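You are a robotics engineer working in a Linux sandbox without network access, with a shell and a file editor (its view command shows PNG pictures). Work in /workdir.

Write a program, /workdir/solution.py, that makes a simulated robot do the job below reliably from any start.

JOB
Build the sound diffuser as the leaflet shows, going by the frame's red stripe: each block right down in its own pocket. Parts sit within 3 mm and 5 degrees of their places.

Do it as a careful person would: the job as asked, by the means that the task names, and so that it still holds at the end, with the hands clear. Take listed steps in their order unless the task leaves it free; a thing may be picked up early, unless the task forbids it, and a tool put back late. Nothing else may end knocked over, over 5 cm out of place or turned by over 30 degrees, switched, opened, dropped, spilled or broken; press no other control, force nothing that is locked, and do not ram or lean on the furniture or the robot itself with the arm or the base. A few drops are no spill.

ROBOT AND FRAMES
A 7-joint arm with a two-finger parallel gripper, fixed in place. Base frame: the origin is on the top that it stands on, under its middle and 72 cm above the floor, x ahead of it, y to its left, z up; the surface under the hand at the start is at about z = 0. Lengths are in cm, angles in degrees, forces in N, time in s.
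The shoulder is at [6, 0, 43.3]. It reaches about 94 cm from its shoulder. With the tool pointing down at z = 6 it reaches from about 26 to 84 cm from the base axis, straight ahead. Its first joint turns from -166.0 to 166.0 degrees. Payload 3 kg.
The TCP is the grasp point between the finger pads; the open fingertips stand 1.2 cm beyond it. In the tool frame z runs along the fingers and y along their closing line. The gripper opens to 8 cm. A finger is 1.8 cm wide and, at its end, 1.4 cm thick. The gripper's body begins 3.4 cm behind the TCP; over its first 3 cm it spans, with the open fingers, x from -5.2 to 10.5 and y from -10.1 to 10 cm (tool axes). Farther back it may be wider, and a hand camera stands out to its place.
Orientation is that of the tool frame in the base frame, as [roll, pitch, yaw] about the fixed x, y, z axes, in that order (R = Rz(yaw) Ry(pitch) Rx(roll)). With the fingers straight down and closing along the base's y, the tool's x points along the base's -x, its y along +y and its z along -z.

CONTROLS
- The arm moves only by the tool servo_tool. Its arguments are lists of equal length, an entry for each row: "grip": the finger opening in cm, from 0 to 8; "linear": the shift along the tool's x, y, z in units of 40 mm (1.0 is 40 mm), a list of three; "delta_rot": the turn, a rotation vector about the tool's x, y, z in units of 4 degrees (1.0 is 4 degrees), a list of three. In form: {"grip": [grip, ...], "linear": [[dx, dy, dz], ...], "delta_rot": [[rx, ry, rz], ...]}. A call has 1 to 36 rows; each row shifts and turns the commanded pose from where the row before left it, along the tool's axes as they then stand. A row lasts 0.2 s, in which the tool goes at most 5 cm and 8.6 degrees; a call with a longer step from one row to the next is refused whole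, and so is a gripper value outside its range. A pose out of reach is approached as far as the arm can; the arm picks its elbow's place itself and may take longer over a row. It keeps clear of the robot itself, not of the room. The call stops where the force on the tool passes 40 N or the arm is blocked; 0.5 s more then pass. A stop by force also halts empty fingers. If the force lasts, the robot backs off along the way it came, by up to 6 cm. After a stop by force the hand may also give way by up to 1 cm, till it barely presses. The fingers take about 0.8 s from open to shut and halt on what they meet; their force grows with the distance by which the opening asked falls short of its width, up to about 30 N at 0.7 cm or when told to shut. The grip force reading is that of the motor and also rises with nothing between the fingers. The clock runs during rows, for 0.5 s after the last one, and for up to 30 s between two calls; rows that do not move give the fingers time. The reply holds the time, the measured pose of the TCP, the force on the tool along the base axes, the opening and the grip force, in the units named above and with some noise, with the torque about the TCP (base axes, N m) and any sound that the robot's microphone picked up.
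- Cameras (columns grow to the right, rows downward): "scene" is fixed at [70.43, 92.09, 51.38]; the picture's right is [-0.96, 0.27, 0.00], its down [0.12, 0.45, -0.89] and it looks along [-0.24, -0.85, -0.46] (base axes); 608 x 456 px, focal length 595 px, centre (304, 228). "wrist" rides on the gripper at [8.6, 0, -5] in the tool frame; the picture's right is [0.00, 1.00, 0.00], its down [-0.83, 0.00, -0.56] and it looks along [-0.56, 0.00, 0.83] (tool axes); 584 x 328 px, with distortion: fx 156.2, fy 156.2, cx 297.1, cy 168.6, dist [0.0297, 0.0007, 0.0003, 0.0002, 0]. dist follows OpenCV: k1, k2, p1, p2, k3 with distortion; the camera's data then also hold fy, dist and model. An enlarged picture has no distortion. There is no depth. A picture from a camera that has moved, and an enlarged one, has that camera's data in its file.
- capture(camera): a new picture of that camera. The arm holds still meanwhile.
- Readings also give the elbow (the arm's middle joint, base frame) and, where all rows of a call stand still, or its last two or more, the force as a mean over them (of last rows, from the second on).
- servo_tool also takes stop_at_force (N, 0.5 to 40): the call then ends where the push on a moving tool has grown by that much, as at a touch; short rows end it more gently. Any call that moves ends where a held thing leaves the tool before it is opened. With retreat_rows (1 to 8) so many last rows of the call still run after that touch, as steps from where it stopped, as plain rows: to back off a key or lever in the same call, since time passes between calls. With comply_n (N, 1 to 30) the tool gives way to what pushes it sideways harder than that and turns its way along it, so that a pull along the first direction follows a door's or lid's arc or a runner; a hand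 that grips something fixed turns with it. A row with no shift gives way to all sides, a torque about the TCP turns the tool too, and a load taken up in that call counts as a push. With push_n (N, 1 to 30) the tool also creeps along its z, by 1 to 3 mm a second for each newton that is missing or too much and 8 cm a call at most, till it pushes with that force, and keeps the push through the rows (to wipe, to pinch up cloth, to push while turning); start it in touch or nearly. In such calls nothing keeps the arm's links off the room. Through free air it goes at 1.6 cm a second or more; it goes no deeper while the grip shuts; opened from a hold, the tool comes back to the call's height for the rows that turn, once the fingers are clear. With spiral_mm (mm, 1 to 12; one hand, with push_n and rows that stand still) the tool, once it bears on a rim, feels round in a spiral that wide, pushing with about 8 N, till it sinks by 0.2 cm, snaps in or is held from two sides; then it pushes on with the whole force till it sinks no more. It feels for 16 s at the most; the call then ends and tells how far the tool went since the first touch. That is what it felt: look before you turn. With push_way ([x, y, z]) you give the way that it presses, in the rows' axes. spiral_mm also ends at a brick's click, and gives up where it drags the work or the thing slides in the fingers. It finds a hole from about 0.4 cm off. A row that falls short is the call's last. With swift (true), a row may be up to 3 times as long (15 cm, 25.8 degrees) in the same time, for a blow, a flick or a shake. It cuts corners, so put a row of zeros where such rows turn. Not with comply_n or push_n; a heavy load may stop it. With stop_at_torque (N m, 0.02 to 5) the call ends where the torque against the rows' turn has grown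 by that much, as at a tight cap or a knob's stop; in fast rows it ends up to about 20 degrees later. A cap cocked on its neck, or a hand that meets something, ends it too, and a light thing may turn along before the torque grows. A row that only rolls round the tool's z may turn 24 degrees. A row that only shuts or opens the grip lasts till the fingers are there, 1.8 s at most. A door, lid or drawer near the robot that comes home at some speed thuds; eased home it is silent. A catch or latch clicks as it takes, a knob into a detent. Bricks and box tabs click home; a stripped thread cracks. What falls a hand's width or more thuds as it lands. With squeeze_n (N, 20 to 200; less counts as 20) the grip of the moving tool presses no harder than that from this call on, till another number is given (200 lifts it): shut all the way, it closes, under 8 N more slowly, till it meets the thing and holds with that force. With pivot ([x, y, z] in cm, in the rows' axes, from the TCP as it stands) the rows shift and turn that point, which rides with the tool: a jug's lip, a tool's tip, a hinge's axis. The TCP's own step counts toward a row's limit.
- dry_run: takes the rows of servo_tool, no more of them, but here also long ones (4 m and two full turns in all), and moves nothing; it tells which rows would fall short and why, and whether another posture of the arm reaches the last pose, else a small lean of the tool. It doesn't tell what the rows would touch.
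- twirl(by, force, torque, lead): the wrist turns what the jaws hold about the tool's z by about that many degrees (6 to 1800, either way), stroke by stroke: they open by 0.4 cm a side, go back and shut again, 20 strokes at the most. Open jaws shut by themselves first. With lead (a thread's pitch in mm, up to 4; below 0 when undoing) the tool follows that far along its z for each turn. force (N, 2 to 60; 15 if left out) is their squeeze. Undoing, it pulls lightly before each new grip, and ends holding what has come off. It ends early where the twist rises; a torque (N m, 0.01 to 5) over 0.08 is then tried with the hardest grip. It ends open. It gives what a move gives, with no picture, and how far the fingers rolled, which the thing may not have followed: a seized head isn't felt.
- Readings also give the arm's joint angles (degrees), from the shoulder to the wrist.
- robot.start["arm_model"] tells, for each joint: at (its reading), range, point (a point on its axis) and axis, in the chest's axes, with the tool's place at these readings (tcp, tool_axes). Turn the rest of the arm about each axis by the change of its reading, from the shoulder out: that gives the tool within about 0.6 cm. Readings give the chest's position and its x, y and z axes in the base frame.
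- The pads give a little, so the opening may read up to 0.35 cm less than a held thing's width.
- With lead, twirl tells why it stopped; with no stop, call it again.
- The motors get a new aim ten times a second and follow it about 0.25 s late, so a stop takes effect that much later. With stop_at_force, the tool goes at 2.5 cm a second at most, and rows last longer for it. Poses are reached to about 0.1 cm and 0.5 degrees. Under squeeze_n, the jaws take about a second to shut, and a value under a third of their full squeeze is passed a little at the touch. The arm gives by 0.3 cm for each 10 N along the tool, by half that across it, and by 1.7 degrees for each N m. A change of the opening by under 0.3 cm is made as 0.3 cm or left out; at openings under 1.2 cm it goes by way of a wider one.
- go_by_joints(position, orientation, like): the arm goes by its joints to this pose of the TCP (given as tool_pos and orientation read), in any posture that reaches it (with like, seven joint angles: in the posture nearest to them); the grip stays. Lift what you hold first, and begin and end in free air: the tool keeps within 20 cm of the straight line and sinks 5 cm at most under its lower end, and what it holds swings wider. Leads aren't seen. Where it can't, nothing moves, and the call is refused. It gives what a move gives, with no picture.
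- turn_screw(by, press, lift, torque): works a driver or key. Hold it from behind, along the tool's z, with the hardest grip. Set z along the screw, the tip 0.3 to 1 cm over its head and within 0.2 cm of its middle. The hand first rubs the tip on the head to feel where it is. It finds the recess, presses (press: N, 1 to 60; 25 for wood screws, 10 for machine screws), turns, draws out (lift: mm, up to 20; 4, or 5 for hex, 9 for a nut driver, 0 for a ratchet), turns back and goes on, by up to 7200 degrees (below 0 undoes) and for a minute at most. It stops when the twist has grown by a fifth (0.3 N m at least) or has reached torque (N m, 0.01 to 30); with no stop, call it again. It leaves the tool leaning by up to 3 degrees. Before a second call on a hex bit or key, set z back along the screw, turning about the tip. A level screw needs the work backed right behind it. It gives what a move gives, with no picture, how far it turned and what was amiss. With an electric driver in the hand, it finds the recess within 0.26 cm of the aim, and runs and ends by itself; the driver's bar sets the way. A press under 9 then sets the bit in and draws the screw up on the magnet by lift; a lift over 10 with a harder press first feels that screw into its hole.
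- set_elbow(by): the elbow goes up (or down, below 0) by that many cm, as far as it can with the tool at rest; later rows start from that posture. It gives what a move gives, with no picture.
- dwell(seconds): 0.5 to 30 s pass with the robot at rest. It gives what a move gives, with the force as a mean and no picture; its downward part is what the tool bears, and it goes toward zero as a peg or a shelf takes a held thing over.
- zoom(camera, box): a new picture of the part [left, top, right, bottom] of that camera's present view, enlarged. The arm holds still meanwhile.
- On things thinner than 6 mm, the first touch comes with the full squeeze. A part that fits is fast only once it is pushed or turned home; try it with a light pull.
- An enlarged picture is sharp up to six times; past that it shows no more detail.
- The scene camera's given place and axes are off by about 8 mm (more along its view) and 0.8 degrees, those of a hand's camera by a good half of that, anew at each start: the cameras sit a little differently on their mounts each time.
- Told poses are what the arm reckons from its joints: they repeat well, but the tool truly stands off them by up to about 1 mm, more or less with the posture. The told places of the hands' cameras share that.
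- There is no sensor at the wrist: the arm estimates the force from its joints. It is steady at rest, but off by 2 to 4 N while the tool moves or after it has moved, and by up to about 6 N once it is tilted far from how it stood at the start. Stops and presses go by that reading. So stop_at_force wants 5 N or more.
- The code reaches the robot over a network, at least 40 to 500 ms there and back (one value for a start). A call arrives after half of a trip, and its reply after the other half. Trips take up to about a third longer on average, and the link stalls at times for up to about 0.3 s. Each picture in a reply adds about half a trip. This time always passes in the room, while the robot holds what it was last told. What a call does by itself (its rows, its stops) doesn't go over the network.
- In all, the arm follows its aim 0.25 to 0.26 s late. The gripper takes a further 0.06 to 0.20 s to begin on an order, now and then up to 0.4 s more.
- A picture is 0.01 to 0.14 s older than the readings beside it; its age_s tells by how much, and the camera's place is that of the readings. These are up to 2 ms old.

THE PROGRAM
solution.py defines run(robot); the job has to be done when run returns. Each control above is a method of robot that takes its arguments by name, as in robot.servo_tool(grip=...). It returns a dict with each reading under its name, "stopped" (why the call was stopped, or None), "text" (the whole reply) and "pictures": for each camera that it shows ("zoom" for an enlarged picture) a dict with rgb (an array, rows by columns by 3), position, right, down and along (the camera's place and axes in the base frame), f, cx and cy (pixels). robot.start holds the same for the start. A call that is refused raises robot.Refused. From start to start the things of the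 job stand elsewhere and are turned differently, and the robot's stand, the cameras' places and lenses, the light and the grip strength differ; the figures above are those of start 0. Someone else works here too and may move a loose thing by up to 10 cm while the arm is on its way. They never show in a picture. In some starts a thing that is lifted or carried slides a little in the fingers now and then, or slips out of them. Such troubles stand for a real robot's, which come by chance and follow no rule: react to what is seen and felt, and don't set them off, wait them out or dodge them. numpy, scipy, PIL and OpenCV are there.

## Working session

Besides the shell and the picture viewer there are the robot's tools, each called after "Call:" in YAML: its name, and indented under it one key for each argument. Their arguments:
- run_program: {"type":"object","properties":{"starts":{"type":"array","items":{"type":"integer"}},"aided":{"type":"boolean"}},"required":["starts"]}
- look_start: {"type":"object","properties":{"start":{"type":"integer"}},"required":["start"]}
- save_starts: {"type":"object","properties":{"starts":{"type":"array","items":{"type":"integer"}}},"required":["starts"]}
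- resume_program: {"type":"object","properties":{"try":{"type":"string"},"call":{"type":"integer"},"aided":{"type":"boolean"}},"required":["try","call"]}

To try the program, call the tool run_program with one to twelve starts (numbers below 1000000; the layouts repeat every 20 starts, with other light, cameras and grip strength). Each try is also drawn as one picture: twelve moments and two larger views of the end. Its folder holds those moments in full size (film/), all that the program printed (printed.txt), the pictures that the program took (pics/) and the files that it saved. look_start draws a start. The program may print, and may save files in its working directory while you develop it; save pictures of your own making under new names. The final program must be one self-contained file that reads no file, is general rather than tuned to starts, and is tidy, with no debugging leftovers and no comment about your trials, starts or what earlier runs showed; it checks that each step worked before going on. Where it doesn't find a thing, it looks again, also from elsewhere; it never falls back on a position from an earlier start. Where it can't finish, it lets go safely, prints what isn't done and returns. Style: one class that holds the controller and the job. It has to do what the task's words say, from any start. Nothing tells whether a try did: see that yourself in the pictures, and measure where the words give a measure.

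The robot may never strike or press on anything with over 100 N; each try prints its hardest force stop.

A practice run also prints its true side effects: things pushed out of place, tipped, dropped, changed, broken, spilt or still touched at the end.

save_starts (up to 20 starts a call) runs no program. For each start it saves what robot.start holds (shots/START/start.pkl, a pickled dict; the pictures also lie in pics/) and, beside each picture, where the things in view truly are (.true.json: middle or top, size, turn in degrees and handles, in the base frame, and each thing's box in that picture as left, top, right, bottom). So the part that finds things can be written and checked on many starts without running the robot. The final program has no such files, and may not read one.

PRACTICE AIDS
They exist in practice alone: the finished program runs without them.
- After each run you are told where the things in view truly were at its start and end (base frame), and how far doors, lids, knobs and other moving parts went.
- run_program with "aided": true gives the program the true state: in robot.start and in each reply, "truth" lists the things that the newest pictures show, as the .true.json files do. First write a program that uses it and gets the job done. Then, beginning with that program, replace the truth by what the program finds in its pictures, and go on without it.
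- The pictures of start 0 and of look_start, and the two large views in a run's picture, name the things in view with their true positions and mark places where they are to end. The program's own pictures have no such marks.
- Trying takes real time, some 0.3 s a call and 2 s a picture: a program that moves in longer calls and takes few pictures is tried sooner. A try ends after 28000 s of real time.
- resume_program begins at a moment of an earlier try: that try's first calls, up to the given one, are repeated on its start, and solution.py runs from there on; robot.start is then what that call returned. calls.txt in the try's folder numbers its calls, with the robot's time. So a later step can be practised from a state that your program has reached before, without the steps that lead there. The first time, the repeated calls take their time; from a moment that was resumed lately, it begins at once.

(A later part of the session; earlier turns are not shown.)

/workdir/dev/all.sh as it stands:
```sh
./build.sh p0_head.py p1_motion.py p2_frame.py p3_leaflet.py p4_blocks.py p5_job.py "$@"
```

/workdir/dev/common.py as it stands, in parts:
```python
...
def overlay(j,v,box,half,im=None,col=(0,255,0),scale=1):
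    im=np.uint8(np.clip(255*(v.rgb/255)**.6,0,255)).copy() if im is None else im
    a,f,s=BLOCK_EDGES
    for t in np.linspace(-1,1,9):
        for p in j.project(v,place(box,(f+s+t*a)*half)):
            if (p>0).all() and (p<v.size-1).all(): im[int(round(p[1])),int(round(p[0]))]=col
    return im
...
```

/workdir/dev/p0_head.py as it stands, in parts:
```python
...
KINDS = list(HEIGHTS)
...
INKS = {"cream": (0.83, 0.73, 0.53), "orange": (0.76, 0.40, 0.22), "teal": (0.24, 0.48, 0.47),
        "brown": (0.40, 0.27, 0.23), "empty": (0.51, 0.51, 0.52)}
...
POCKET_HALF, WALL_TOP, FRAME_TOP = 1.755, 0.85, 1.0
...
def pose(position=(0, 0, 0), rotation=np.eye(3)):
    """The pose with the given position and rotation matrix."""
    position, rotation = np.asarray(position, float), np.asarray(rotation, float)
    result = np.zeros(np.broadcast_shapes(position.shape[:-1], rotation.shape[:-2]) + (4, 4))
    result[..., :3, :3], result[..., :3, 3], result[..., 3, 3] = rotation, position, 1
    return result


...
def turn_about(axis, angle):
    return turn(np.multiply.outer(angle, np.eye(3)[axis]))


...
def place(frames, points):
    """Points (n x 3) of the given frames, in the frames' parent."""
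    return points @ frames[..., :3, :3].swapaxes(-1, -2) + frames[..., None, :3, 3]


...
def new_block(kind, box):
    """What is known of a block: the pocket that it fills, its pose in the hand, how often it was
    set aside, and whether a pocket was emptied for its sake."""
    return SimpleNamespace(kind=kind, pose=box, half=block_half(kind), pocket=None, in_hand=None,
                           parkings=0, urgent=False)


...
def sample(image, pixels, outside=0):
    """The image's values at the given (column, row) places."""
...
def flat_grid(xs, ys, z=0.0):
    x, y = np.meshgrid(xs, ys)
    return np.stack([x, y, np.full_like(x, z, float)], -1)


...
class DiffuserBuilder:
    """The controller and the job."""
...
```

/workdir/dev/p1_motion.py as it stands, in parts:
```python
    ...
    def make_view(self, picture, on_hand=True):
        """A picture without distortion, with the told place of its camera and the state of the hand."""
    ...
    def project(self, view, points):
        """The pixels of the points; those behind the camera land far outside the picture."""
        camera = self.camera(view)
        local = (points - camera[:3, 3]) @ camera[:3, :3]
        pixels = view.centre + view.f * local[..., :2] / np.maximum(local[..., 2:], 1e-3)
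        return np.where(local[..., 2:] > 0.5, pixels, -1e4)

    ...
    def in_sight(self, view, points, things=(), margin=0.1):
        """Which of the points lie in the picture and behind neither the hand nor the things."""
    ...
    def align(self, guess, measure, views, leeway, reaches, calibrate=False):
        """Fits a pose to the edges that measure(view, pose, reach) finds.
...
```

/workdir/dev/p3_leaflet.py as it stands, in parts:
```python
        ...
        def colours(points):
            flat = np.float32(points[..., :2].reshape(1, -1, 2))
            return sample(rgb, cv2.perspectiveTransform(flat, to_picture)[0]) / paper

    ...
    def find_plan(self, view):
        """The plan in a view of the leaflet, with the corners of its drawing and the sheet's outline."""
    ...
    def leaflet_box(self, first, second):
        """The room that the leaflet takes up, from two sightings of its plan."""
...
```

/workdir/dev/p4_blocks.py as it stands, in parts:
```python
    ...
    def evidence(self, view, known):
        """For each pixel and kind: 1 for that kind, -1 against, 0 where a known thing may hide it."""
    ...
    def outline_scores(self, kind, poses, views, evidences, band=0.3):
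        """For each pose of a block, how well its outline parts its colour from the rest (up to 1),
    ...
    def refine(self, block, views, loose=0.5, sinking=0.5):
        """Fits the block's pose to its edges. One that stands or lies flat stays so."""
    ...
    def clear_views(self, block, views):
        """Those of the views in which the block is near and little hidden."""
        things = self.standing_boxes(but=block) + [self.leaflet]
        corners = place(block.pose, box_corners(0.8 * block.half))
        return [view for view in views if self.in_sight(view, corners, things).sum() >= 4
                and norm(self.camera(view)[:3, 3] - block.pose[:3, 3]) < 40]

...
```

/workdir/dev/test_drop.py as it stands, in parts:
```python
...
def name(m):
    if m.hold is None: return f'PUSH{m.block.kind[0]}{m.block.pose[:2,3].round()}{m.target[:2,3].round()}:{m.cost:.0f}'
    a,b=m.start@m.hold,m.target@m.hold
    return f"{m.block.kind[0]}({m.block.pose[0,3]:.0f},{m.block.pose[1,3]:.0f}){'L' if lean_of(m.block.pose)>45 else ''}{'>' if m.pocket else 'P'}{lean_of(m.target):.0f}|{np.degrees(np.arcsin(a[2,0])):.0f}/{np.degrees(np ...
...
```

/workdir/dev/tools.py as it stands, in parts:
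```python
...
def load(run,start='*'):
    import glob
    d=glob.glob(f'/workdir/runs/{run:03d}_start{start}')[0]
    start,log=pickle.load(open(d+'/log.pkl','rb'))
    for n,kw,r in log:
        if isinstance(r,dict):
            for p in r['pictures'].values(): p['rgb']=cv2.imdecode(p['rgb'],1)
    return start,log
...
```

View /workdir/runs/021_start105/film.png

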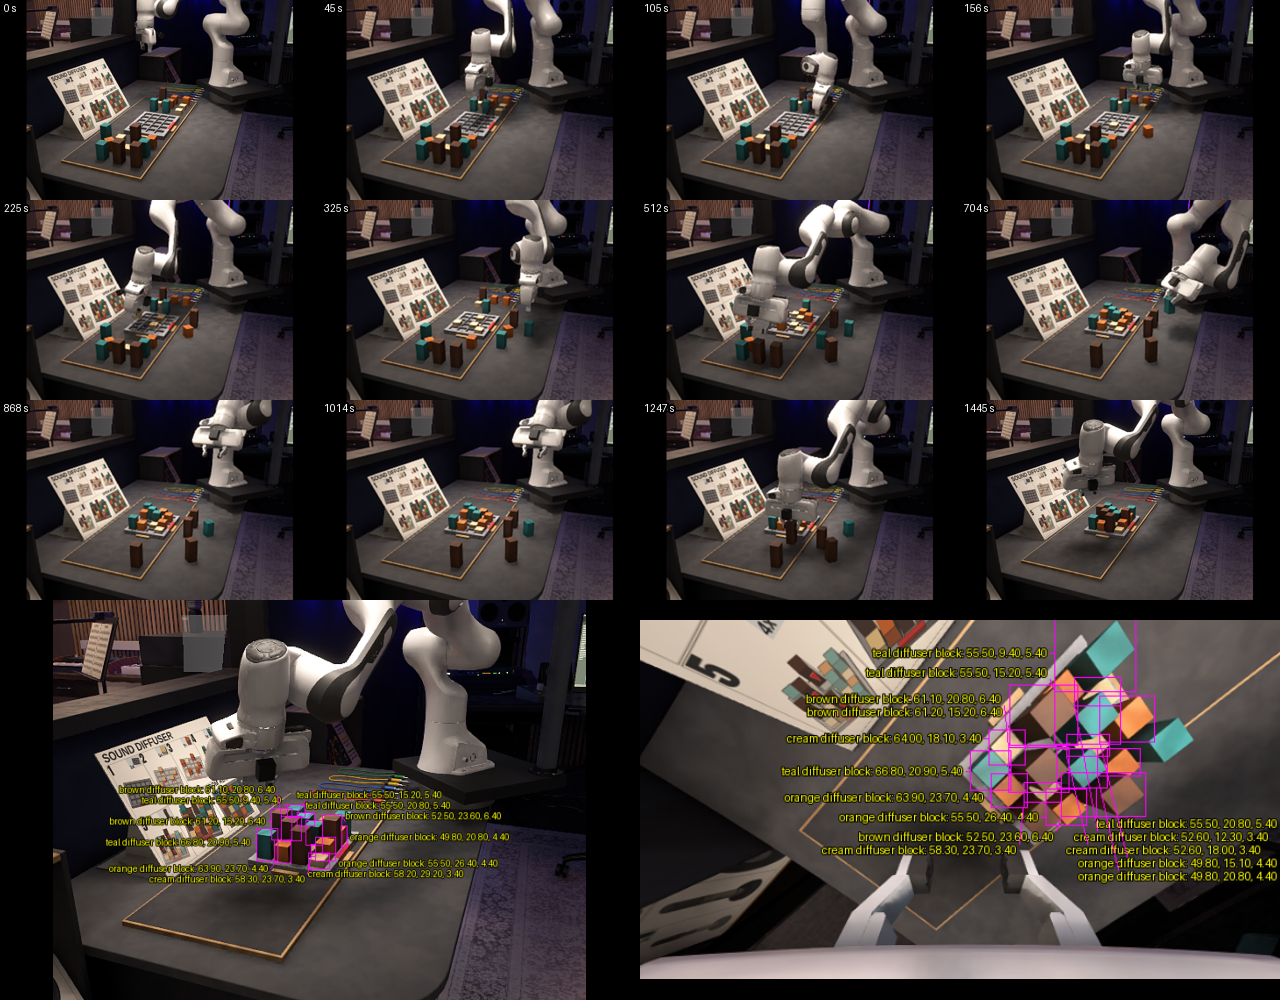

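```bash
cd /workdir; awk '$2>690 && $2<1260' runs/021_start105/calls.txt | awk '{printf "%s:%s:%s ", $1,$2,substr($4,1,5)} END {print ""}' | fold -w 220
```

```text
303:690.4:servo 304:696.1:servo 305:697.9:servo 306:704.1:servo 307:704.5:zoom 308:709.4:servo 309:712.9:servo 310:714.1:servo 311:716.0:servo 312:716.3:zoom 313:718.4:set_e 314:721.0:servo 315:722.1:set_e 316:723.5:serv
o 317:724.5:set_e 318:727.5:servo 319:728.6:servo 320:730.2:servo 321:731.2:set_e 322:732.2:servo 323:733.4:servo 324:734.7:servo 325:736.1:set_e 326:737.2:servo 327:738.3:servo 328:739.7:servo 329:740.7:set_e 330:741.6:
servo 331:742.8:servo 332:744.2:servo 333:745.2:set_e 334:746.1:servo 335:747.3:servo 336:748.6:servo 337:749.7:set_e 338:750.6:servo 339:751.8:servo 340:753.2:servo 341:754.4:set_e 342:755.4:servo 343:756.5:servo 344:75
7.9:servo 345:759.1:set_e 346:760.0:servo 347:761.1:servo 348:762.5:servo 349:763.5:set_e 350:764.5:servo 351:765.6:servo 352:766.9:servo 353:768.0:set_e 354:769.0:servo 355:770.2:servo 356:771.6:servo 357:772.9:set_e 35
8:773.8:servo 359:775.0:servo 360:776.4:servo 361:777.5:set_e 362:778.5:servo 363:779.6:servo 364:780.9:servo 365:782.0:set_e 366:782.9:servo 367:784.0:servo 368:785.4:servo 369:786.4:set_e 370:787.4:servo 371:788.6:serv
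o 372:789.9:servo 373:791.2:set_e 374:792.1:servo 375:793.2:servo 376:794.6:servo 377:795.7:set_e 378:796.6:servo 379:797.8:servo 380:799.1:servo 381:800.2:set_e 382:801.1:servo 383:802.3:servo 384:803.6:servo 385:804.7:
set_e 386:805.6:servo 387:806.8:servo 388:808.1:servo 389:809.4:set_e 390:810.3:servo 391:811.5:servo 392:812.8:servo 393:813.9:set_e 394:814.8:servo 395:816.0:servo 396:817.3:servo 397:818.4:set_e 398:819.3:servo 399:82
0.5:servo 400:821.9:servo 401:822.9:set_e 402:823.8:servo 403:825.0:servo 404:826.3:servo 405:827.5:set_e 406:828.5:servo 407:829.7:servo 408:831.1:servo 409:832.1:set_e 410:833.1:servo 411:834.3:servo 412:835.6:servo 41
3:836.6:set_e 414:837.6:servo 415:838.7:servo 416:840.0:servo 417:841.1:set_e 418:842.0:servo 419:843.2:servo 420:844.5:servo 421:845.7:set_e 422:846.7:servo 423:847.8:servo 424:849.2:servo 425:850.3:set_e 426:851.2:serv
o 427:852.3:servo 428:853.7:servo 429:854.8:set_e 430:855.7:servo 431:856.9:servo 432:858.2:servo 433:859.2:set_e 434:860.2:servo 435:861.3:servo 436:862.7:servo 437:864.0:set_e 438:865.0:servo 439:866.1:servo 440:867.5:
servo 441:868.6:set_e 442:869.5:servo 443:870.6:servo 444:872.0:servo 445:873.0:set_e 446:874.0:servo 447:875.1:servo 448:876.5:servo 449:877.5:set_e 450:878.5:servo 451:879.6:servo 452:881.0:servo 453:882.2:set_e 454:88
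3.2:servo 455:884.3:servo 456:885.6:servo 457:886.7:set_e 458:887.6:servo 459:888.8:servo 460:890.1:servo 461:891.1:set_e 462:892.1:servo 463:893.2:servo 464:894.6:servo 465:895.8:set_e 466:896.7:servo 467:897.9:servo 46
8:899.2:servo 469:900.5:set_e 470:901.4:servo 471:902.5:servo 472:904.0:servo 473:905.0:set_e 474:905.9:servo 475:907.1:servo 476:908.4:servo 477:909.5:set_e 478:910.4:servo 479:911.5:servo 480:912.9:servo 481:914.0:set_
e 482:914.9:servo 483:916.2:servo 484:917.5:servo 485:918.8:set_e 486:919.7:servo 487:920.9:servo 488:922.2:servo 489:923.2:set_e 490:924.2:servo 491:925.3:servo 492:926.6:servo 493:927.7:set_e 494:928.6:servo 495:929.8:
servo 496:931.1:servo 497:932.1:set_e 498:933.1:servo 499:934.3:servo 500:935.6:servo 501:937.0:set_e 502:938.0:servo 503:939.2:servo 504:940.6:servo 505:941.6:set_e 506:942.5:servo 507:943.7:servo 508:945.0:servo 509:94
6.1:set_e 510:947.0:servo 511:948.1:servo 512:949.5:servo 513:950.5:set_e 514:951.5:servo 515:952.6:servo 516:954.1:servo 517:955.3:set_e 518:956.2:servo 519:957.4:servo 520:958.7:servo 521:959.7:set_e 522:960.7:servo 52
3:961.8:servo 524:963.2:servo 525:964.2:set_e 526:965.2:servo 527:966.3:servo 528:967.7:servo 529:968.8:set_e 530:969.7:servo 531:970.9:servo 532:972.2:servo 533:973.4:set_e 534:974.4:servo 535:975.5:servo 536:976.8:serv
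o 537:977.9:set_e 538:978.8:servo 539:980.0:servo 540:981.3:servo 541:982.4:set_e 542:983.3:servo 543:984.4:servo 544:985.8:servo 545:986.8:set_e 546:987.8:servo 547:988.9:servo 548:990.3:servo 549:991.6:set_e 550:992.5:
servo 551:993.7:servo 552:995.1:servo 553:996.1:set_e 554:997.0:servo 555:998.1:servo 556:999.5:servo 557:1000.5:set_e 558:1001.5:servo 559:1002.6:servo 560:1003.9:servo 561:1005.0:set_e 562:1005.9:servo 563:1007.1:servo
 564:1008.4:servo 565:1009.6:set_e 566:1010.6:servo 567:1011.7:servo 568:1013.1:servo 569:1014.1:set_e 570:1015.1:servo 571:1016.2:servo 572:1017.5:servo 573:1018.6:set_e 574:1019.6:servo 575:1020.7:servo 576:1022.1:serv
o 577:1023.1:set_e 578:1024.0:servo 579:1025.2:servo 580:1026.5:servo 581:1027.8:set_e 582:1028.7:servo 583:1029.9:servo 584:1031.2:servo 585:1032.3:set_e 586:1033.2:servo 587:1034.4:servo 588:1035.7:servo 589:1036.8:set
_e 590:1037.7:servo 591:1038.8:servo 592:1040.2:servo 593:1041.3:set_e 594:1042.2:servo 595:1043.3:servo 596:1044.7:servo 597:1045.9:set_e 598:1046.9:servo 599:1048.0:servo 600:1049.4:servo 601:1050.4:set_e 602:1051.3:se
rvo 603:1052.5:servo 604:1053.8:servo 605:1054.9:set_e 606:1055.8:servo 607:1057.0:servo 608:1058.4:servo 609:1059.5:set_e 610:1060.5:servo 611:1061.6:servo 612:1062.9:servo 613:1064.2:set_e 614:1065.1:servo 615:1066.3:s
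ervo 616:1067.6:servo 617:1068.7:set_e 618:1069.7:servo 619:1070.8:servo 620:1072.1:servo 621:1073.2:set_e 622:1074.2:servo 623:1075.3:servo 624:1076.7:servo 625:1077.8:set_e 626:1078.8:servo 627:1079.9:servo 628:1081.2:
servo 629:1082.4:set_e 630:1083.4:servo 631:1084.5:servo 632:1085.9:servo 633:1087.2:set_e 634:1088.1:servo 635:1089.3:servo 636:1090.6:servo 637:1091.7:set_e 638:1092.7:servo 639:1093.8:servo 640:1095.1:servo 641:1096.2
:set_e 642:1097.1:servo 643:1098.3:servo 644:1099.7:servo 645:1100.9:set_e 646:1101.8:servo 647:1103.0:servo 648:1104.3:servo 649:1105.4:set_e 650:1106.5:servo 651:1107.7:servo 652:1109.0:servo 653:1110.1:set_e 654:1111.
1:servo 655:1112.2:servo 656:1113.5:servo 657:1114.6:set_e 658:1115.5:servo 659:1116.7:servo 660:1118.0:servo 661:1119.2:set_e 662:1120.2:servo 663:1121.3:servo 664:1122.7:servo 665:1123.7:set_e 666:1124.7:servo 667:1125
.8:servo 668:1127.1:servo 669:1128.2:set_e 670:1129.1:servo 671:1130.3:servo 672:1131.6:servo 673:1132.6:set_e 674:1133.5:servo 675:1134.7:servo 676:1136.0:servo 677:1137.3:set_e 678:1138.2:servo 679:1139.3:servo 680:114
0.7:servo 681:1141.8:set_e 682:1142.7:servo 683:1143.8:servo 684:1145.2:servo 685:1146.2:set_e 686:1147.2:servo 687:1148.3:servo 688:1149.7:servo 689:1150.7:set_e 690:1151.7:servo 691:1152.9:servo 692:1154.3:servo 693:11
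55.6:set_e 694:1156.6:servo 695:1157.8:servo 696:1159.1:servo 697:1160.1:set_e 698:1161.1:servo 699:1162.2:servo 700:1163.6:servo 701:1164.6:set_e 702:1165.6:servo 703:1166.8:servo 704:1168.1:servo 705:1169.2:set_e 706:1
170.1:servo 707:1171.3:servo 708:1172.7:servo 709:1173.9:set_e 710:1174.9:servo 711:1176.0:servo 712:1177.4:servo 713:1178.4:set_e 714:1179.4:servo 715:1180.6:servo 716:1182.0:servo 717:1183.0:set_e 718:1183.9:servo 719:
1185.1:servo 720:1186.5:servo 721:1187.5:set_e 722:1188.4:servo 723:1189.6:servo 724:1190.9:servo 725:1192.4:set_e 726:1193.4:servo 727:1194.5:servo 728:1202.5:servo 729:1202.7:zoom 730:1204.0:servo 731:1207.1:servo 732:
1208.8:servo 733:1212.8:servo 734:1213.0:zoom 735:1217.9:servo 736:1221.1:servo 737:1222.8:servo 738:1224.3:servo 739:1224.6:zoom 740:1227.1:set_e 741:1231.8:servo 742:1232.1:zoom 743:1233.4:servo 744:1236.6:servo 745:12
37.9:servo 746:1243.7:servo 747:1244.0:zoom 748:1246.9:servo 749:1250.1:servo 750:1251.2:servo 751:1252.5:servo 752:1252.8:zoom 753:1257.7:servo 754:1258.0:zoom 755:1259.2:servo 
```

View /workdir/runs/021_start111/film.png

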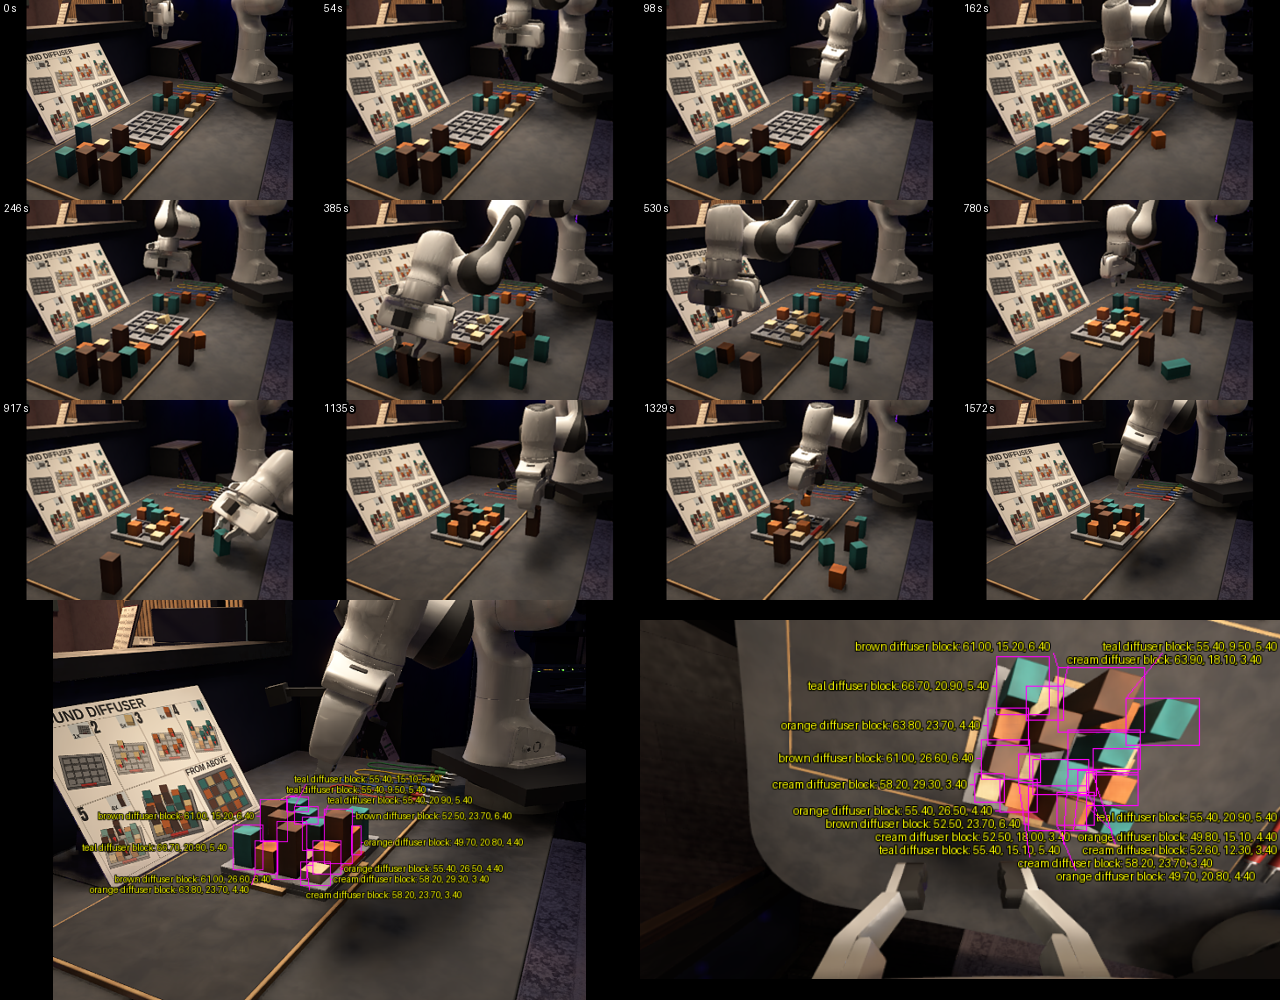

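```bash
cd /workdir/dev; cat rec.py; cat odd.py; cat mkstate.py; cat t_resume.py; cat t_state.py | head -c 1500
```

```text
class _Recorder:
    def __init__(self, robot):
        self._r, self.start, self.Refused, self.log = robot, robot.start, robot.Refused, []

    def __getattr__(self, name):
        def call(**kw):
            try:
                r = getattr(self._r, name)(**kw)
            except self._r.Refused as e:
                self.log.append((name, kw, str(e)))
                raise
            s = dict(r)
            s["pictures"] = {c: dict(p, rgb=cv2.imencode(".png", np.ascontiguousarray(p["rgb"]))[1]) for c, p in r.get("pictures", {}).items()}
            self.log.append((name, kw, s))
            if r.get("stopped") and "changed by as much" not in r["stopped"] or "sound" in r.get("text", ""):
                print("  !!", len(self.log), name, r.get("stopped"), [l for l in r["text"].splitlines() if "sound" in l], r.get("tool_pos"), r.get("joint angles"))
            return r
        return call


_run = run


def run(robot):
    import pickle, sys
    keep, sys.stdout = sys.stdout, open('debug.txt', 'w')
    rec = _Recorder(robot)
    try:
        _run(rec)
    finally:
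        pickle.dump((robot.start, rec.log), open("log.pkl", "wb"))
        sys.stdout.close()
        sys.stdout = keep
        lines = open("debug.txt").read().splitlines()
        print(sum(" move " in l for l in lines), "moves,", sum("left the tool" in l for l in lines), "slips,", sum("  insert" in l for l in lines), "inserts;", lines[-1][:300])
import sys,re
# prints only the unusual lines of a debug log, with the move they belong to
for d in sys.argv[1:]:
    print('==',d); last=None
    for l in open(f'/workdir/runs/{d}/debug.txt').read().splitlines():
        if ' move ' in l: last=l; 
        if ' move ' in l and 'drag' not in l: continue
        n=[float(x) for x in re.findall(r'-?\d+\.?\d*(?:e-?\d+)?',l)]
        k=l.split()[0] if l.split() else ''
        ok=False
        if k=='refined': ok=max(map(abs,n[:3]))<.35 and n[3]>.55 and l.endswith('[]')
        if k=='down': ok='False' in l
        if k=='in': ok=max(map(abs,n[:3]))<.4 and max(map(abs,n[3:6]))<4 and max(n[6:8])>.55
        if k=='frame': ok=n[-1]>.5 if len(n)==4 else n[3]>.5
        if k in('guess','calibrated','FORCED','there?') or 'sank and bears' in l and k=='!!' or 'left the tool' in l: ok=True
        if k=='found': ok=n[-1]<3
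        if k=='insert': ok=True
        if k=='spiral': ok=n[2]<.2

        if k=='left': ok=max(map(abs,n[:3]))<.35 and n[3]>.5
        if k=='park': ok='True' in l and abs(n[2])<.3
        if k in('elbow','white','parking'): ok=True
        if not ok:
            if last and last!=l: print(last)
            last=None; print(re.sub(r'; the commanded pose is now the measured one| servo_tool stopped in','',l)[:150])
# replays a logged run to a call and stores the builder's state, for resume tests
from common import *
run,s,stop=map(int,sys.argv[1:4])
m=old(run,s); m.DEBUG=False
r=Replay(run,s,stop); j=m.DiffuserBuilder(r)
try:
    with quiet(): getattr(j,"prepare",int)(); j.build()
except r.Stop: pass
d={k:v for k,v in j.__dict__.items() if k!='robot'}
pickle.dump((r.start,d),open(f'/workdir/dev/state_{run}_{s}_{stop}.pkl','wb'))
print(r.i,j.reading['time_s'],j.reading['joint angles'],j.held and j.held.kind)


def _prepare(self):
    import pickle
    start, state = pickle.load(open(STATE, "rb"))
    now = self.robot.start
    self.robot.start = start
    self.__dict__.update(state)
    self.reading = now
    print("resumed", now["joint angles"])
    if self.held:
        block = self.held
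        pocket = [p for p in self.empty_pockets() if self.plan[p] == block.kind][0]
        targets = self.seat(pocket) @ QUARTER_TURNS
        costs, in_way = self.rate_poses(targets @ inv(block.in_hand), block, SIDE + 0.6, 2.1)
        move = SimpleNamespace(block=block, pocket=pocket, target=targets[(costs + 100 * in_way.any(1)).argmin()])
        done = self.insert(move)
        print("insert", done)
        if not done: self.put_aside()
        print("let go at", self.reading["tool_pos"], self.reading["orientation"], self.reading["stopped"])
        self.let_go()
        self.look_for(block)


DiffuserBuilder.prepare = _prepare
STATE = "/workdir/dev/state_17_42_458.pkl"
MOST_MOVES = 1
```

```bash
cd /workdir; ls runs/021_start111/pics | wc -l; ls runs/021_start111/pics | tail -5; awk '$2>1080 && $2<1340' runs/021_start111/calls.txt | awk '{printf "%s:%d:%s ", $1,$2,substr($4,1,5)} END {print ""}' | fold -w 220; cat runs/021_start111/pics/$(ls runs/021_start111/pics | grep json | tail -1); cat dev/common.py; cat dev/show.py
```

```text
422
768_zoom.png
770_zoom.json
770_zoom.png
772_zoom.json
772_zoom.png
478:1080:servo 479:1081:servo 480:1086:servo 481:1086:zoom 482:1086:zoom 483:1091:servo 484:1094:servo 485:1095:servo 486:1097:servo 487:1097:zoom 488:1098:set_e 489:1102:servo 490:1102:zoom 491:1105:servo 492:1105:zoom 
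493:1110:servo 494:1110:zoom 495:1122:servo 496:1124:servo 497:1124:zoom 498:1125:servo 499:1128:servo 500:1130:servo 501:1134:servo 502:1134:zoom 503:1137:servo 504:1140:servo 505:1141:servo 506:1142:servo 507:1142:zoom
 508:1151:servo 509:1151:zoom 510:1152:servo 511:1155:servo 512:1156:servo 513:1161:servo 514:1161:zoom 515:1166:servo 516:1169:servo 517:1170:servo 518:1171:servo 519:1172:zoom 520:1177:servo 521:1177:zoom 522:1178:serv
o 523:1180:servo 524:1182:servo 525:1185:servo 526:1186:zoom 527:1190:servo 528:1194:servo 529:1195:servo 530:1196:servo 531:1196:zoom 532:1202:servo 533:1202:zoom 534:1204:servo 535:1208:servo 536:1209:servo 537:1215:se
rvo 538:1215:zoom 539:1219:servo 540:1222:servo 541:1223:servo 542:1225:servo 543:1225:zoom 544:1231:servo 545:1231:zoom 546:1234:servo 547:1234:zoom 548:1238:servo 549:1238:zoom 550:1242:servo 551:1242:zoom 552:1252:ser
vo 553:1252:zoom 554:1253:servo 555:1256:servo 556:1258:servo 557:1262:servo 558:1262:zoom 559:1265:servo 560:1268:servo 561:1269:servo 562:1270:servo 563:1271:zoom 564:1276:servo 565:1276:zoom 566:1277:servo 567:1280:se
rvo 568:1281:servo 569:1285:servo 570:1285:zoom 571:1290:servo 572:1293:servo 573:1295:servo 574:1296:servo 575:1296:zoom 576:1302:servo 577:1302:zoom 578:1303:servo 579:1306:servo 580:1308:servo 581:1313:servo 582:1313:
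zoom 583:1315:servo 584:1318:servo 585:1320:servo 586:1321:servo 587:1321:zoom 588:1329:servo 589:1329:zoom 590:1330:servo 591:1334:servo 592:1335:servo 
{"position": [63.28, 30.57, 29.11], "right": [-0.5013, -0.8652, 0.0035], "down": [-0.837, 0.486, 0.2514], "along": [-0.2193, 0.1231, -0.9678], "f": 210.3, "cx": 190.1, "cy": 219.0, "age_s": 0.021}import sys,json,glob,pickle; sys.path.insert(0,'/workdir')
from solution import *
import tools
Block=lambda k,p,h=None: new_block(k,p)
def truth(s):
    out={}
    for f in glob.glob(f'/workdir/shots/{s%20}/pics/*.true.json'):
        d=json.load(open(f)); d=d if isinstance(d,list) else d['things']
        for t in d:
            if 'block' in t['name']: out[tuple(t['centre'])]=t
    res=[(t['name'].split()[0],np.array(t['centre']),t['yaw']) for t in out.values()]
    sh=-3.54 if s%20 in (0,1,9,15) else 0
    for k,p,a in (('brown',(79.3,41.7,5.5),-138),('orange',(39.5,1.8,3.5),-131),('teal',(84.1,36.9,4.5),-135)):
        p=np.array(p)+(sh,sh,0)
        if all(norm(p[:2]-q[:2])>3 for _,q,_ in res): res.append((k,p,a))
    return res
def truth_pose(k,p,a):
    if abs(p[2]-1.2-HEIGHTS[k]/2)>.8: return pose(p,turn_about(2,a)@turn_about(1,90))
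    return pose(p,turn_about(2,a))
def prepared(s,run=7):
    "a builder with the frame calibrated from the collected pictures, and all views"
    st,log=tools.load(run,s); S=tools.shots(log); j=DiffuserBuilder(SimpleNamespace(start=st)); V=[]
    for i,p,r in S: j.reading=r; V.append(j.make_view(p))
    c=(53.4,15.9,2.1) if s%20 in (0,1,9,15) else (56.9,19.5,2.1)
    j.frame=pose(c,turn_about(2,-135)); cal=[V[1]]+V[6:11]
    j.frame,ag,_=j.align(j.frame,j.measure_frame,cal,(1,1,2,1e-3,1e-3,3),(1.2,0.9,0.6,0.4,0.25,0.15,0.15),calibrate=True)
    rim = place(j.frame, flat_grid(np.linspace(-10, 10, 30), (8.4, 8.7), FRAME_TOP).reshape(-1, 3))
    j.white=np.median(np.vstack([sample(v.rgb, j.project(v, rim))[j.in_sight(v, rim)] for v in cal]),axis=0)
    a,b=j.find_plan(V[3]),j.find_plan(V[5]); j.plan=a.plan; j.leaflet=j.leaflet_box(a,b)
    return j,V
class Replay:
    "plays a logged run back to the program; raises Stop at the given call"
    class Refused(Exception): pass
    class Stop(Exception): pass
    def __init__(s,run,start,stop=10**9): s.start,s.log=tools.load(run,start); s.i=0; s.stop=min(stop,len(s.log))
    def __getattr__(s,name):
        def call(**kw):
            if s.i>=s.stop: raise s.Stop
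            n,k,r=s.log[s.i]; s.i+=1
            if n!=name: print('diverged at',s.i,n,name); raise s.Stop
            if isinstance(r,str): raise s.Refused(r)
            return r
        return call
def replay(run,start,stop=10**9,module=None):
    import solution
    m=module or solution; m.DEBUG=False
    r=Replay(run,start,stop); j=m.DiffuserBuilder(r)
    try:
        if hasattr(j,'prepare'): j.prepare()
        j.build()
    except (r.Stop,RuntimeError) as e: print('ended',r.i,repr(e))
    m.DEBUG=True
    return j,r
def overlay(j,v,box,half,im=None,col=(0,255,0),scale=1):
    im=np.uint8(np.clip(255*(v.rgb/255)**.6,0,255)).copy() if im is None else im
    a,f,s=BLOCK_EDGES
    for t in np.linspace(-1,1,9):
        for p in j.project(v,place(box,(f+s+t*a)*half)):
            if (p>0).all() and (p<v.size-1).all(): im[int(round(p[1])),int(round(p[0]))]=col
    return im
import importlib.util, io, contextlib
def old(run,s):
    sp=importlib.util.spec_from_file_location(f'old{run}_{s}',f'/workdir/runs/{run:03d}_start{s}/solution.py'); m=importlib.util.module_from_spec(sp); sys.modules[sp.name]=m; sp.loader.exec_module(m); return m
def quiet(): return contextlib.redirect_stdout(io.StringIO())
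from test_drop import *
def draw(j,S=7):
    im=np.full((int(75*S),int(110*S),3),60,np.uint8)
    to=lambda P: np.int32((place(inv(j.frame),P)[:,:2]*(1,-1)+(55,38))*S)
    for p in to(j.parking): cv2.circle(im,tuple(map(int,p)),1,(120,120,120))
    for box,half in j.fixtures(): cv2.polylines(im,[cv2.convexHull(to(place(box,box_corners(half))))],True,(255,255,255))
    for b in j.blocks:
        h=cv2.convexHull(to(place(b.pose,box_corners(b.half))))
        cv2.fillConvexPoly(im,h,[255*c for c in INKS[b.kind]]); cv2.polylines(im,[h],True,(0,0,0) if lean_of(b.pose)<10 else (255,0,255))
    return im
if __name__=='__main__':
  ims=[]
  for seed in sys.argv[1:]:
    j=DiffuserBuilder(SimpleNamespace(start={})); j.__dict__.update(pickle.load(open(f'/tmp/stuck{seed}.pkl','rb')))
    kind=[k for k in KINDS if k in map(j.plan.get,j.empty_pockets())][0]
    nm=lambda b:f"{b.kind}{b.pose[:3,3].round(1)}{'L' if lean_of(b.pose)>10 else ''}"
    im=draw(j,5.5)
    for b in j.blocks:
        if b.kind==kind and not b.pocket:
            p=np.int32((place(inv(j.frame),b.pose[None,:3,3])[0,:2]*(1,-1)+(55,38))*5.5); cv2.circle(im,tuple(map(int,p)),30,(0,255,0))
            for f in (j.move_to_parking,j.move_to_pocket):
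                m=f(b,[]); print(seed,nm(b),m and (round(m.cost,1),[nm(o) for o in m.in_way]))
    cv2.putText(im,seed,(5,20),0,.7,(255,255,0)); ims.append(im)
  tools.save(tools.tile(ims,2))
```

```bash
cd /workdir; cat > solution.py <<'EOF'
def run(robot):
    print(robot.start["text"])
EOF
echo probe written
```

```text
probe written
```

Call:
resume_program:
  try: "021_start105"
  call: 324

```text
start 105: the program ran to its end; ended at 735 s after 0 calls; force stops 0; side effects: none; picture: runs/022_start105/film.png
truly, at the start (base frame, cm): teal diffuser block middle [79.3, 22.5, 4.5], turned -140.0 degrees; cream diffuser block middle [44.3, -3.0, 2.5], turned -133.0 degrees; brown diffuser block middle [69.7, 32.1, 5.5], turned -137.0 degrees; orange diffuser block middle [80.3, 31.9, 3.5], turned 4.0 degrees; teal diffuser block middle [69.7, 41.7, 4.5], turned -134.0 degrees; orange diffuser block middle [34.6, -3.0, 3.5], turned -138.0 degrees; brown diffuser block middle [39.5, -7.8, 5.5], turned -131.0 degrees; teal diffuser block middle [44.3, 6.6, 4.5], turned -135.0 degrees; cream diffuser block middle [34.6, 6.6, 2.5], turned -139.0 degrees; brown diffuser block middle [74.5, 46.5, 5.5], turned -132.0 degrees; cream diffuser block middle [74.5, 36.9, 2.5], turned -136.0 degrees; teal diffuser block middle [49.1, 1.8, 4.5], turned -140.0 degrees; cream diffuser block middle [39.5, 11.5, 2.5], turned -133.0 degrees; orange diffuser block middle [29.8, 1.8, 3.5], turned -137.0 degrees; cream diffuser block middle [74.5, 27.3, 2.5], turned -130.0 degrees; orange diffuser block middle [64.9, 36.9, 3.5], turned -134.0 degrees
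truly, at the end (base frame, cm): teal diffuser block middle [55.5, 20.8, 5.4], turned -135.0 degrees; brown diffuser block middle [39.2, 25.7, 4.3], turned -135.0 degrees; orange diffuser block middle [55.4, 26.4, 4.4], turned -45.0 degrees; teal diffuser block middle [55.5, 15.2, 5.4], turned 136.0 degrees; orange diffuser block middle [63.9, 23.7, 4.4], turned -135.0 degrees; brown diffuser block middle [54.7, 49.8, 4.3], turned -90.0 degrees; teal diffuser block middle [55.5, 9.4, 5.4], turned -135.0 degrees; cream diffuser block middle [52.6, 18.0, 3.4], turned -135.0 degrees; brown diffuser block middle [74.5, 46.5, 5.5], turned -132.0 degrees; cream diffuser block middle [58.2, 29.2, 3.4], turned -135.0 degrees; teal diffuser block middle [66.7, 20.9, 5.4], turned -135.0 degrees; cream diffuser block middle [58.2, 23.7, 3.4], turned -134.0 degrees; orange diffuser block middle [49.8, 15.1, 4.4], turned -135.0 degrees; cream diffuser block middle [64.0, 18.0, 3.4], turned -135.0 degrees; orange diffuser block middle [49.8, 20.8, 4.4], turned -134.0 degrees; brown diffuser block middle [46.4, 32.9, 4.3], turned -44.0 degrees
time_s: 734.7
tool_pos: [37.75, 35.7, 35.27]
orientation: [-179.6, 36.8, -147.0]
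ft_force: [-0.3, -1.3, -1.0]
ft_torque: [0.19, -0.04, 0.13]
width: 4.65
gripper_force: 0.1
joint angles: [163.7, 28.5, -100.5, 152.1, 75.0, 6.9, -36.2]
elbow: [-4.91, 11.63, 71.8]
out of reach, approached as far as the arm can: row 3 (row 3: the arm would meet the robot's body; short by 0.0 cm and 5.0 degrees)
joints allow a turn about the tool's z of: [0.0, -170.0]
chest position: [0.01, -0.01, 43.3]
chest axes: [[1.0, 0.0, 0.0], [0.0, 1.0, 0.0], [0.0, 0.0, 1.0]]
```

```bash
cd /workdir; cp dev/final_v1.py solution.py; cat > dev/pics.py <<'EOF'
# tiles the zoom pictures of a run between two calls
import sys,glob,cv2,numpy as np
d=f'/workdir/runs/{sys.argv[1]}'; a,b=int(sys.argv[2]),int(sys.argv[3]); cols=int(sys.argv[4]) if len(sys.argv)>4 else 4
Z=[l.split() for l in open(d+'/calls.txt') if 'zoom' in l]; F=sorted(glob.glob(d+'/pics/*_zoom.png'),key=lambda f:int(f.split('/')[-1].split('_')[0]))
print(len(Z),len(F)); W=1600//cols; H=W*3//4; ims=[]
for z,f in zip(Z,F):
    if a<=int(z[0])<=b:
        im=cv2.imread(f); s=min(W/im.shape[1],H/im.shape[0]); im=cv2.resize(im,None,fx=s,fy=s,interpolation=cv2.INTER_AREA)
        o=np.zeros((H,W,3),np.uint8); o[:im.shape[0],:im.shape[1]]=im[:H,:W]; cv2.putText(o,f'{z[0]} {z[1]}s',(4,18),0,.6,(0,255,255),2); ims.append(o)
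ims+=[np.zeros_like(ims[0])]*(-len(ims)%cols)
cv2.imwrite('/workdir/dev/tiles.png',np.vstack([np.hstack(ims[i:i+cols]) for i in range(0,len(ims),cols)]))
EOF
python dev/pics.py 021_start111 462 512
```

```text
209 209
```

View /workdir/dev/tiles.png

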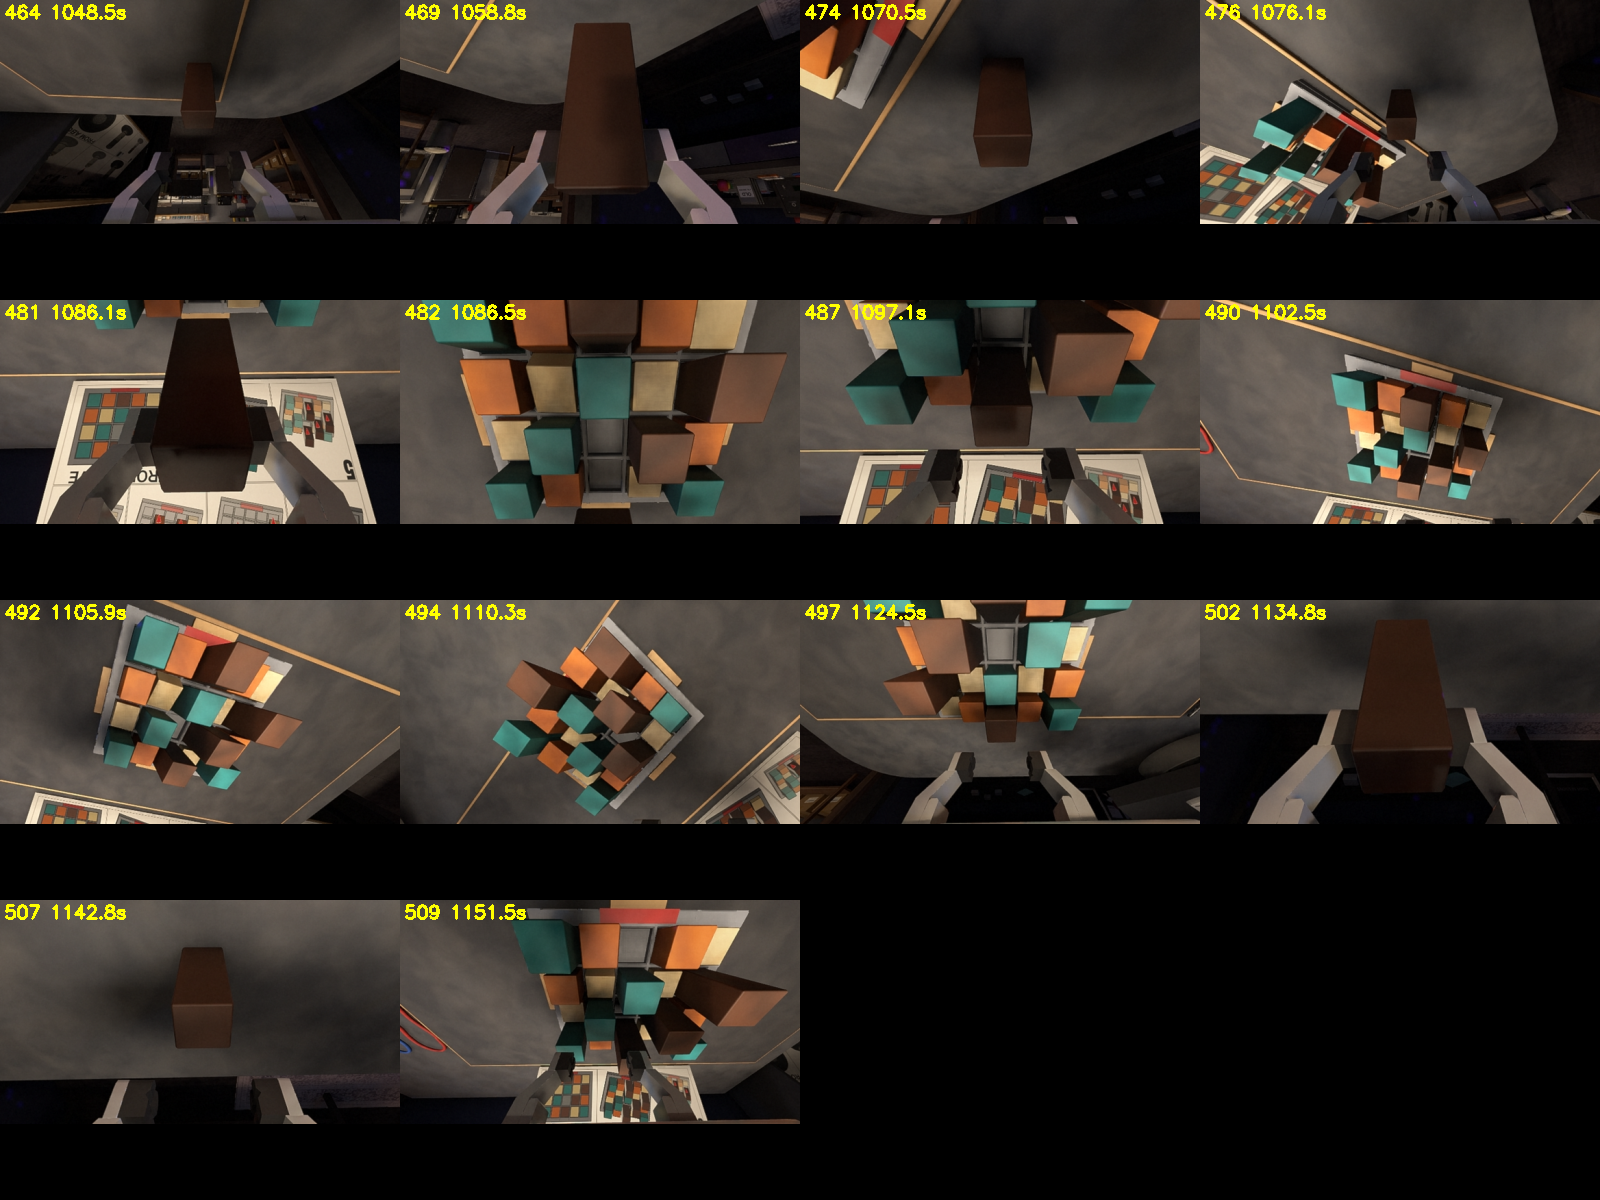

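```bash
cd /workdir/dev; ./all.sh; cat > frompics.py <<'EOF'
# rebuilds a builder and its views from the pictures that a run saved
from common import *
def views_from(name):
    d=f'/workdir/runs/{name}'
    Z=[l.split() for l in open(d+'/calls.txt') if 'zoom' in l]; F=sorted(glob.glob(d+'/pics/*_zoom.png'),key=lambda f:int(f.split('/')[-1].split('_')[0]))
    return [(int(z[0]),f) for z,f in zip(Z,F)]
def load_view(j,f,width):
    p=json.load(open(f[:-4]+'.json')); p['rgb']=cv2.imread(f)[...,::-1]; j.reading={'width':width}; return j.make_view(p)
def built(name):
    s=int(name.split('start')[1]); P=views_from(name); j=DiffuserBuilder(SimpleNamespace(start={}))
    V=[load_view(j,f,8) for c,f in P[:16]]
    c=(53.4,15.9,2.1) if s%20 in (0,1,9,15) else (56.9,19.5,2.1)
    j.frame=pose(c,turn_about(2,-135))
    seen=[(i,x) for i in range(2,12) for x in [j.find_plan(V[i])] if x]
    a,b=seen[0][1],seen[1][1]; k=seen[1][0]+1
    cal=[V[1]]+V[k:k+5]
    j.frame,ag=j.align(j.frame,j.measure_frame,cal,(1,1,2,1e-3,1e-3,3),(1.2,0.9,0.6,0.4,0.25,0.15,0.15),calibrate=True)
    rim = place(j.frame, flat_grid(np.linspace(-10, 10, 30), (8.4, 8.7), FRAME_TOP).reshape(-1, 3))
    j.white=np.median(np.vstack([sample(v.rgb, j.project(v, rim))[j.in_sight(v, rim)] for v in cal]),axis=0)
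    j.plan=a.plan; j.leaflet=j.leaflet_box(a,b)
    return j,P,ag
def fill(j):
    j.blocks=[]
    for p,k in sorted(j.plan.items(),key=lambda x:KINDS.index(x[1])):
        b=new_block(k,j.seat(p)); b.pocket=p; j.blocks.append(b)
def report(j,V,only_odd=False):
    for b in j.blocks:
        clear=j.clear_views(b,V); others=[o for o in j.blocks if o is not b]
        ev=[j.evidence(v,others) for v in clear]; nud=pose(flat_grid(*[(-0.2, 0, 0.2)] * 2).reshape(-1, 3))
        sc,sh=j.outline_scores(b.kind,nud@b.pose,clear,ev,band=.4)
        seat=b.pose; ag=j.refine(b,clear) if len(clear)>1 else -1; off=place(inv(seat),b.pose[None,:3,3])[0]; b.pose=seat
        odd=(sc.max()<.55 and sh.min()>.45) or (ag>.5 and (norm(off[:2])>.3 or abs(off[2])>.2))
        if odd or not only_odd: print(' ',b.kind,b.pocket,'clear',len(clear),'score %.2f shown %.2f agree %.2f'%(sc.max(),sh.min(),ag),off.round(2))
if __name__=='__main__':
    j,P,ag=built(sys.argv[1]); print(ag,j.frame[:3,3]); fill(j)
    V=[load_view(j,f,4.1) for c,f in P if str(c) in sys.argv[2:]]
    report(j,V)
EOF
python frompics.py 021_start111 490 492 494 | grep -v "^  *\(guess\|refined\)"; grep -n "DEBUG" p4_blocks.py | head -20
```

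```text
0.8991049633848658 [56.77082856 19.33291326  2.09055265]
  cream (0, 1) clear 1 score 0.60 shown 0.50 agree -1.00 [ 0. -0.  0.]
  cream (1, 4) clear 1 score 0.57 shown 0.50 agree -1.00 [0. 0. 0.]
  cream (2, 1) clear 1 score 0.63 shown 0.62 agree -1.00 [-0.  0.  0.]
  cream (2, 3) clear 2 score 0.35 shown 0.81 agree 0.49 [ 0.11 -0.04  0.39]
  cream (3, 0) clear 1 score 0.63 shown 0.50 agree -1.00 [0. 0. 0.]
  orange (0, 3) clear 1 score 0.64 shown 0.50 agree -1.00 [0. 0. 0.]
  orange (1, 0) clear 1 score 0.65 shown 0.62 agree -1.00 [0. 0. 0.]
  orange (2, 4) clear 3 score 0.76 shown 1.94 agree 0.84 [ 0.16 -0.08 -0.05]
  orange (3, 1) clear 2 score 0.69 shown 1.38 agree 0.96 [ 0.11 -0.03 -0.02]
  orange (3, 3) clear 2 score 0.74 shown 0.88 agree 0.74 [ 0.12 -0.03 -0.08]
  teal (0, 0) clear 3 score 0.88 shown 1.94 agree 0.91 [ 0.03 -0.08 -0.07]
  teal (0, 4) clear 3 score 0.84 shown 1.81 agree 0.94 [0.13 0.03 0.01]
  teal (1, 3) clear 3 score 0.73 shown 1.50 agree 0.87 [ 0.12 -0.05  0.02]
  teal (2, 2) clear 2 score 0.73 shown 1.44 agree 0.94 [ 0.13 -0.04 -0.01]
  teal (3, 4) clear 3 score 0.83 shown 1.75 agree 0.89 [ 0.13 -0.03  0.04]
  brown (0, 2) clear 3 score 0.72 shown 1.88 agree 0.93 [ 0.11 -0.06  0.01]
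  brown (1, 1) clear 3 score 0.73 shown 2.00 agree 0.91 [ 0.09 -0.1  -0.01]
  brown (2, 0) clear 3 score 0.80 shown 2.25 agree 0.89 [ 0.05 -0.05 -0.04]
  brown (3, 2) clear 3 score 0.73 shown 1.75 agree 0.78 [ 0.15 -0.08  0.02]
156:                if DEBUG and (self.parking is not None or merit < 1): print("  guess", kind, round(score, 2), block.pose[:3, 3].round(2), lean_of(block.pose).round(), round(agreement, 2), round(merit, 2))
190:                if DEBUG and self.parking is not None: print("  found", kind, block.pose[:3, 3].round(2), lean_of(block.pose).round())
221:        if DEBUG and scores.max() < 0.5 and shown.min() > 0.45: print("  there?", block.kind, block.pose[:3, 3].round(1), scores.max().round(2), shown.max().round(2))
237:                if DEBUG: print("  gone", block.kind, block.pose[:3, 3].round(1))
244:                if DEBUG and norm(block.pose - before) > 0.4: print("  refit", block.kind, block.pose[:3, 3].round(1), (block.pose - before)[:3, 3].round(2))
```

```bash
cd /workdir/dev; cat > viz1.py <<'EOF'
from frompics import *
j,P,ag=built(sys.argv[1]); fill(j); pk=tuple(map(int,sys.argv[2].split(',')))
V=[load_view(j,f,4.1) for c,f in P if str(c) in sys.argv[3:]]
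b=[b for b in j.blocks if b.pocket==pk][0]; rows=[[],[],[]]
for v in V:
    c=j.project(v,b.pose[None,:3,3])[0].astype(int); r=70; sl=(slice(max(c[1]-r,0),c[1]+r),slice(max(c[0]-r,0),c[0]+r))
    ev=j.evidence(v,[o for o in j.blocks if o is not b])[KINDS.index(b.kind)]
    col=j.colours(v)@np.array([INKS[k] for k in KINDS])*255
    e=np.dstack([np.maximum(-ev,0),np.maximum(ev,0),0*ev])*255
    for row,im in zip(rows,(None,np.uint8(col),np.uint8(np.clip(e,0,255)))):
        row.append(cv2.resize(overlay(j,v,b.pose,b.half,im,(0,255,255))[sl],(400,400),interpolation=cv2.INTER_NEAREST))
    print(v.size,len(j.clear_views(b,[v])),j.outline_scores(b.kind,b.pose[None],[v],[j.evidence(v,[o for o in j.blocks if o is not b])],band=.4))
cv2.imwrite('tiles.png',np.vstack([np.hstack(r) for r in rows])[...,::-1])
EOF
python viz1.py 021_start111 2,3 490 492 494
```

```text
[584 327] 0 (array([0.2901997]), array([0.4375]))
[584 327] 1 (array([0.3391392]), array([0.6875]))
[584 327] 1 (array([0.14341155]), array([0.1875]))
```

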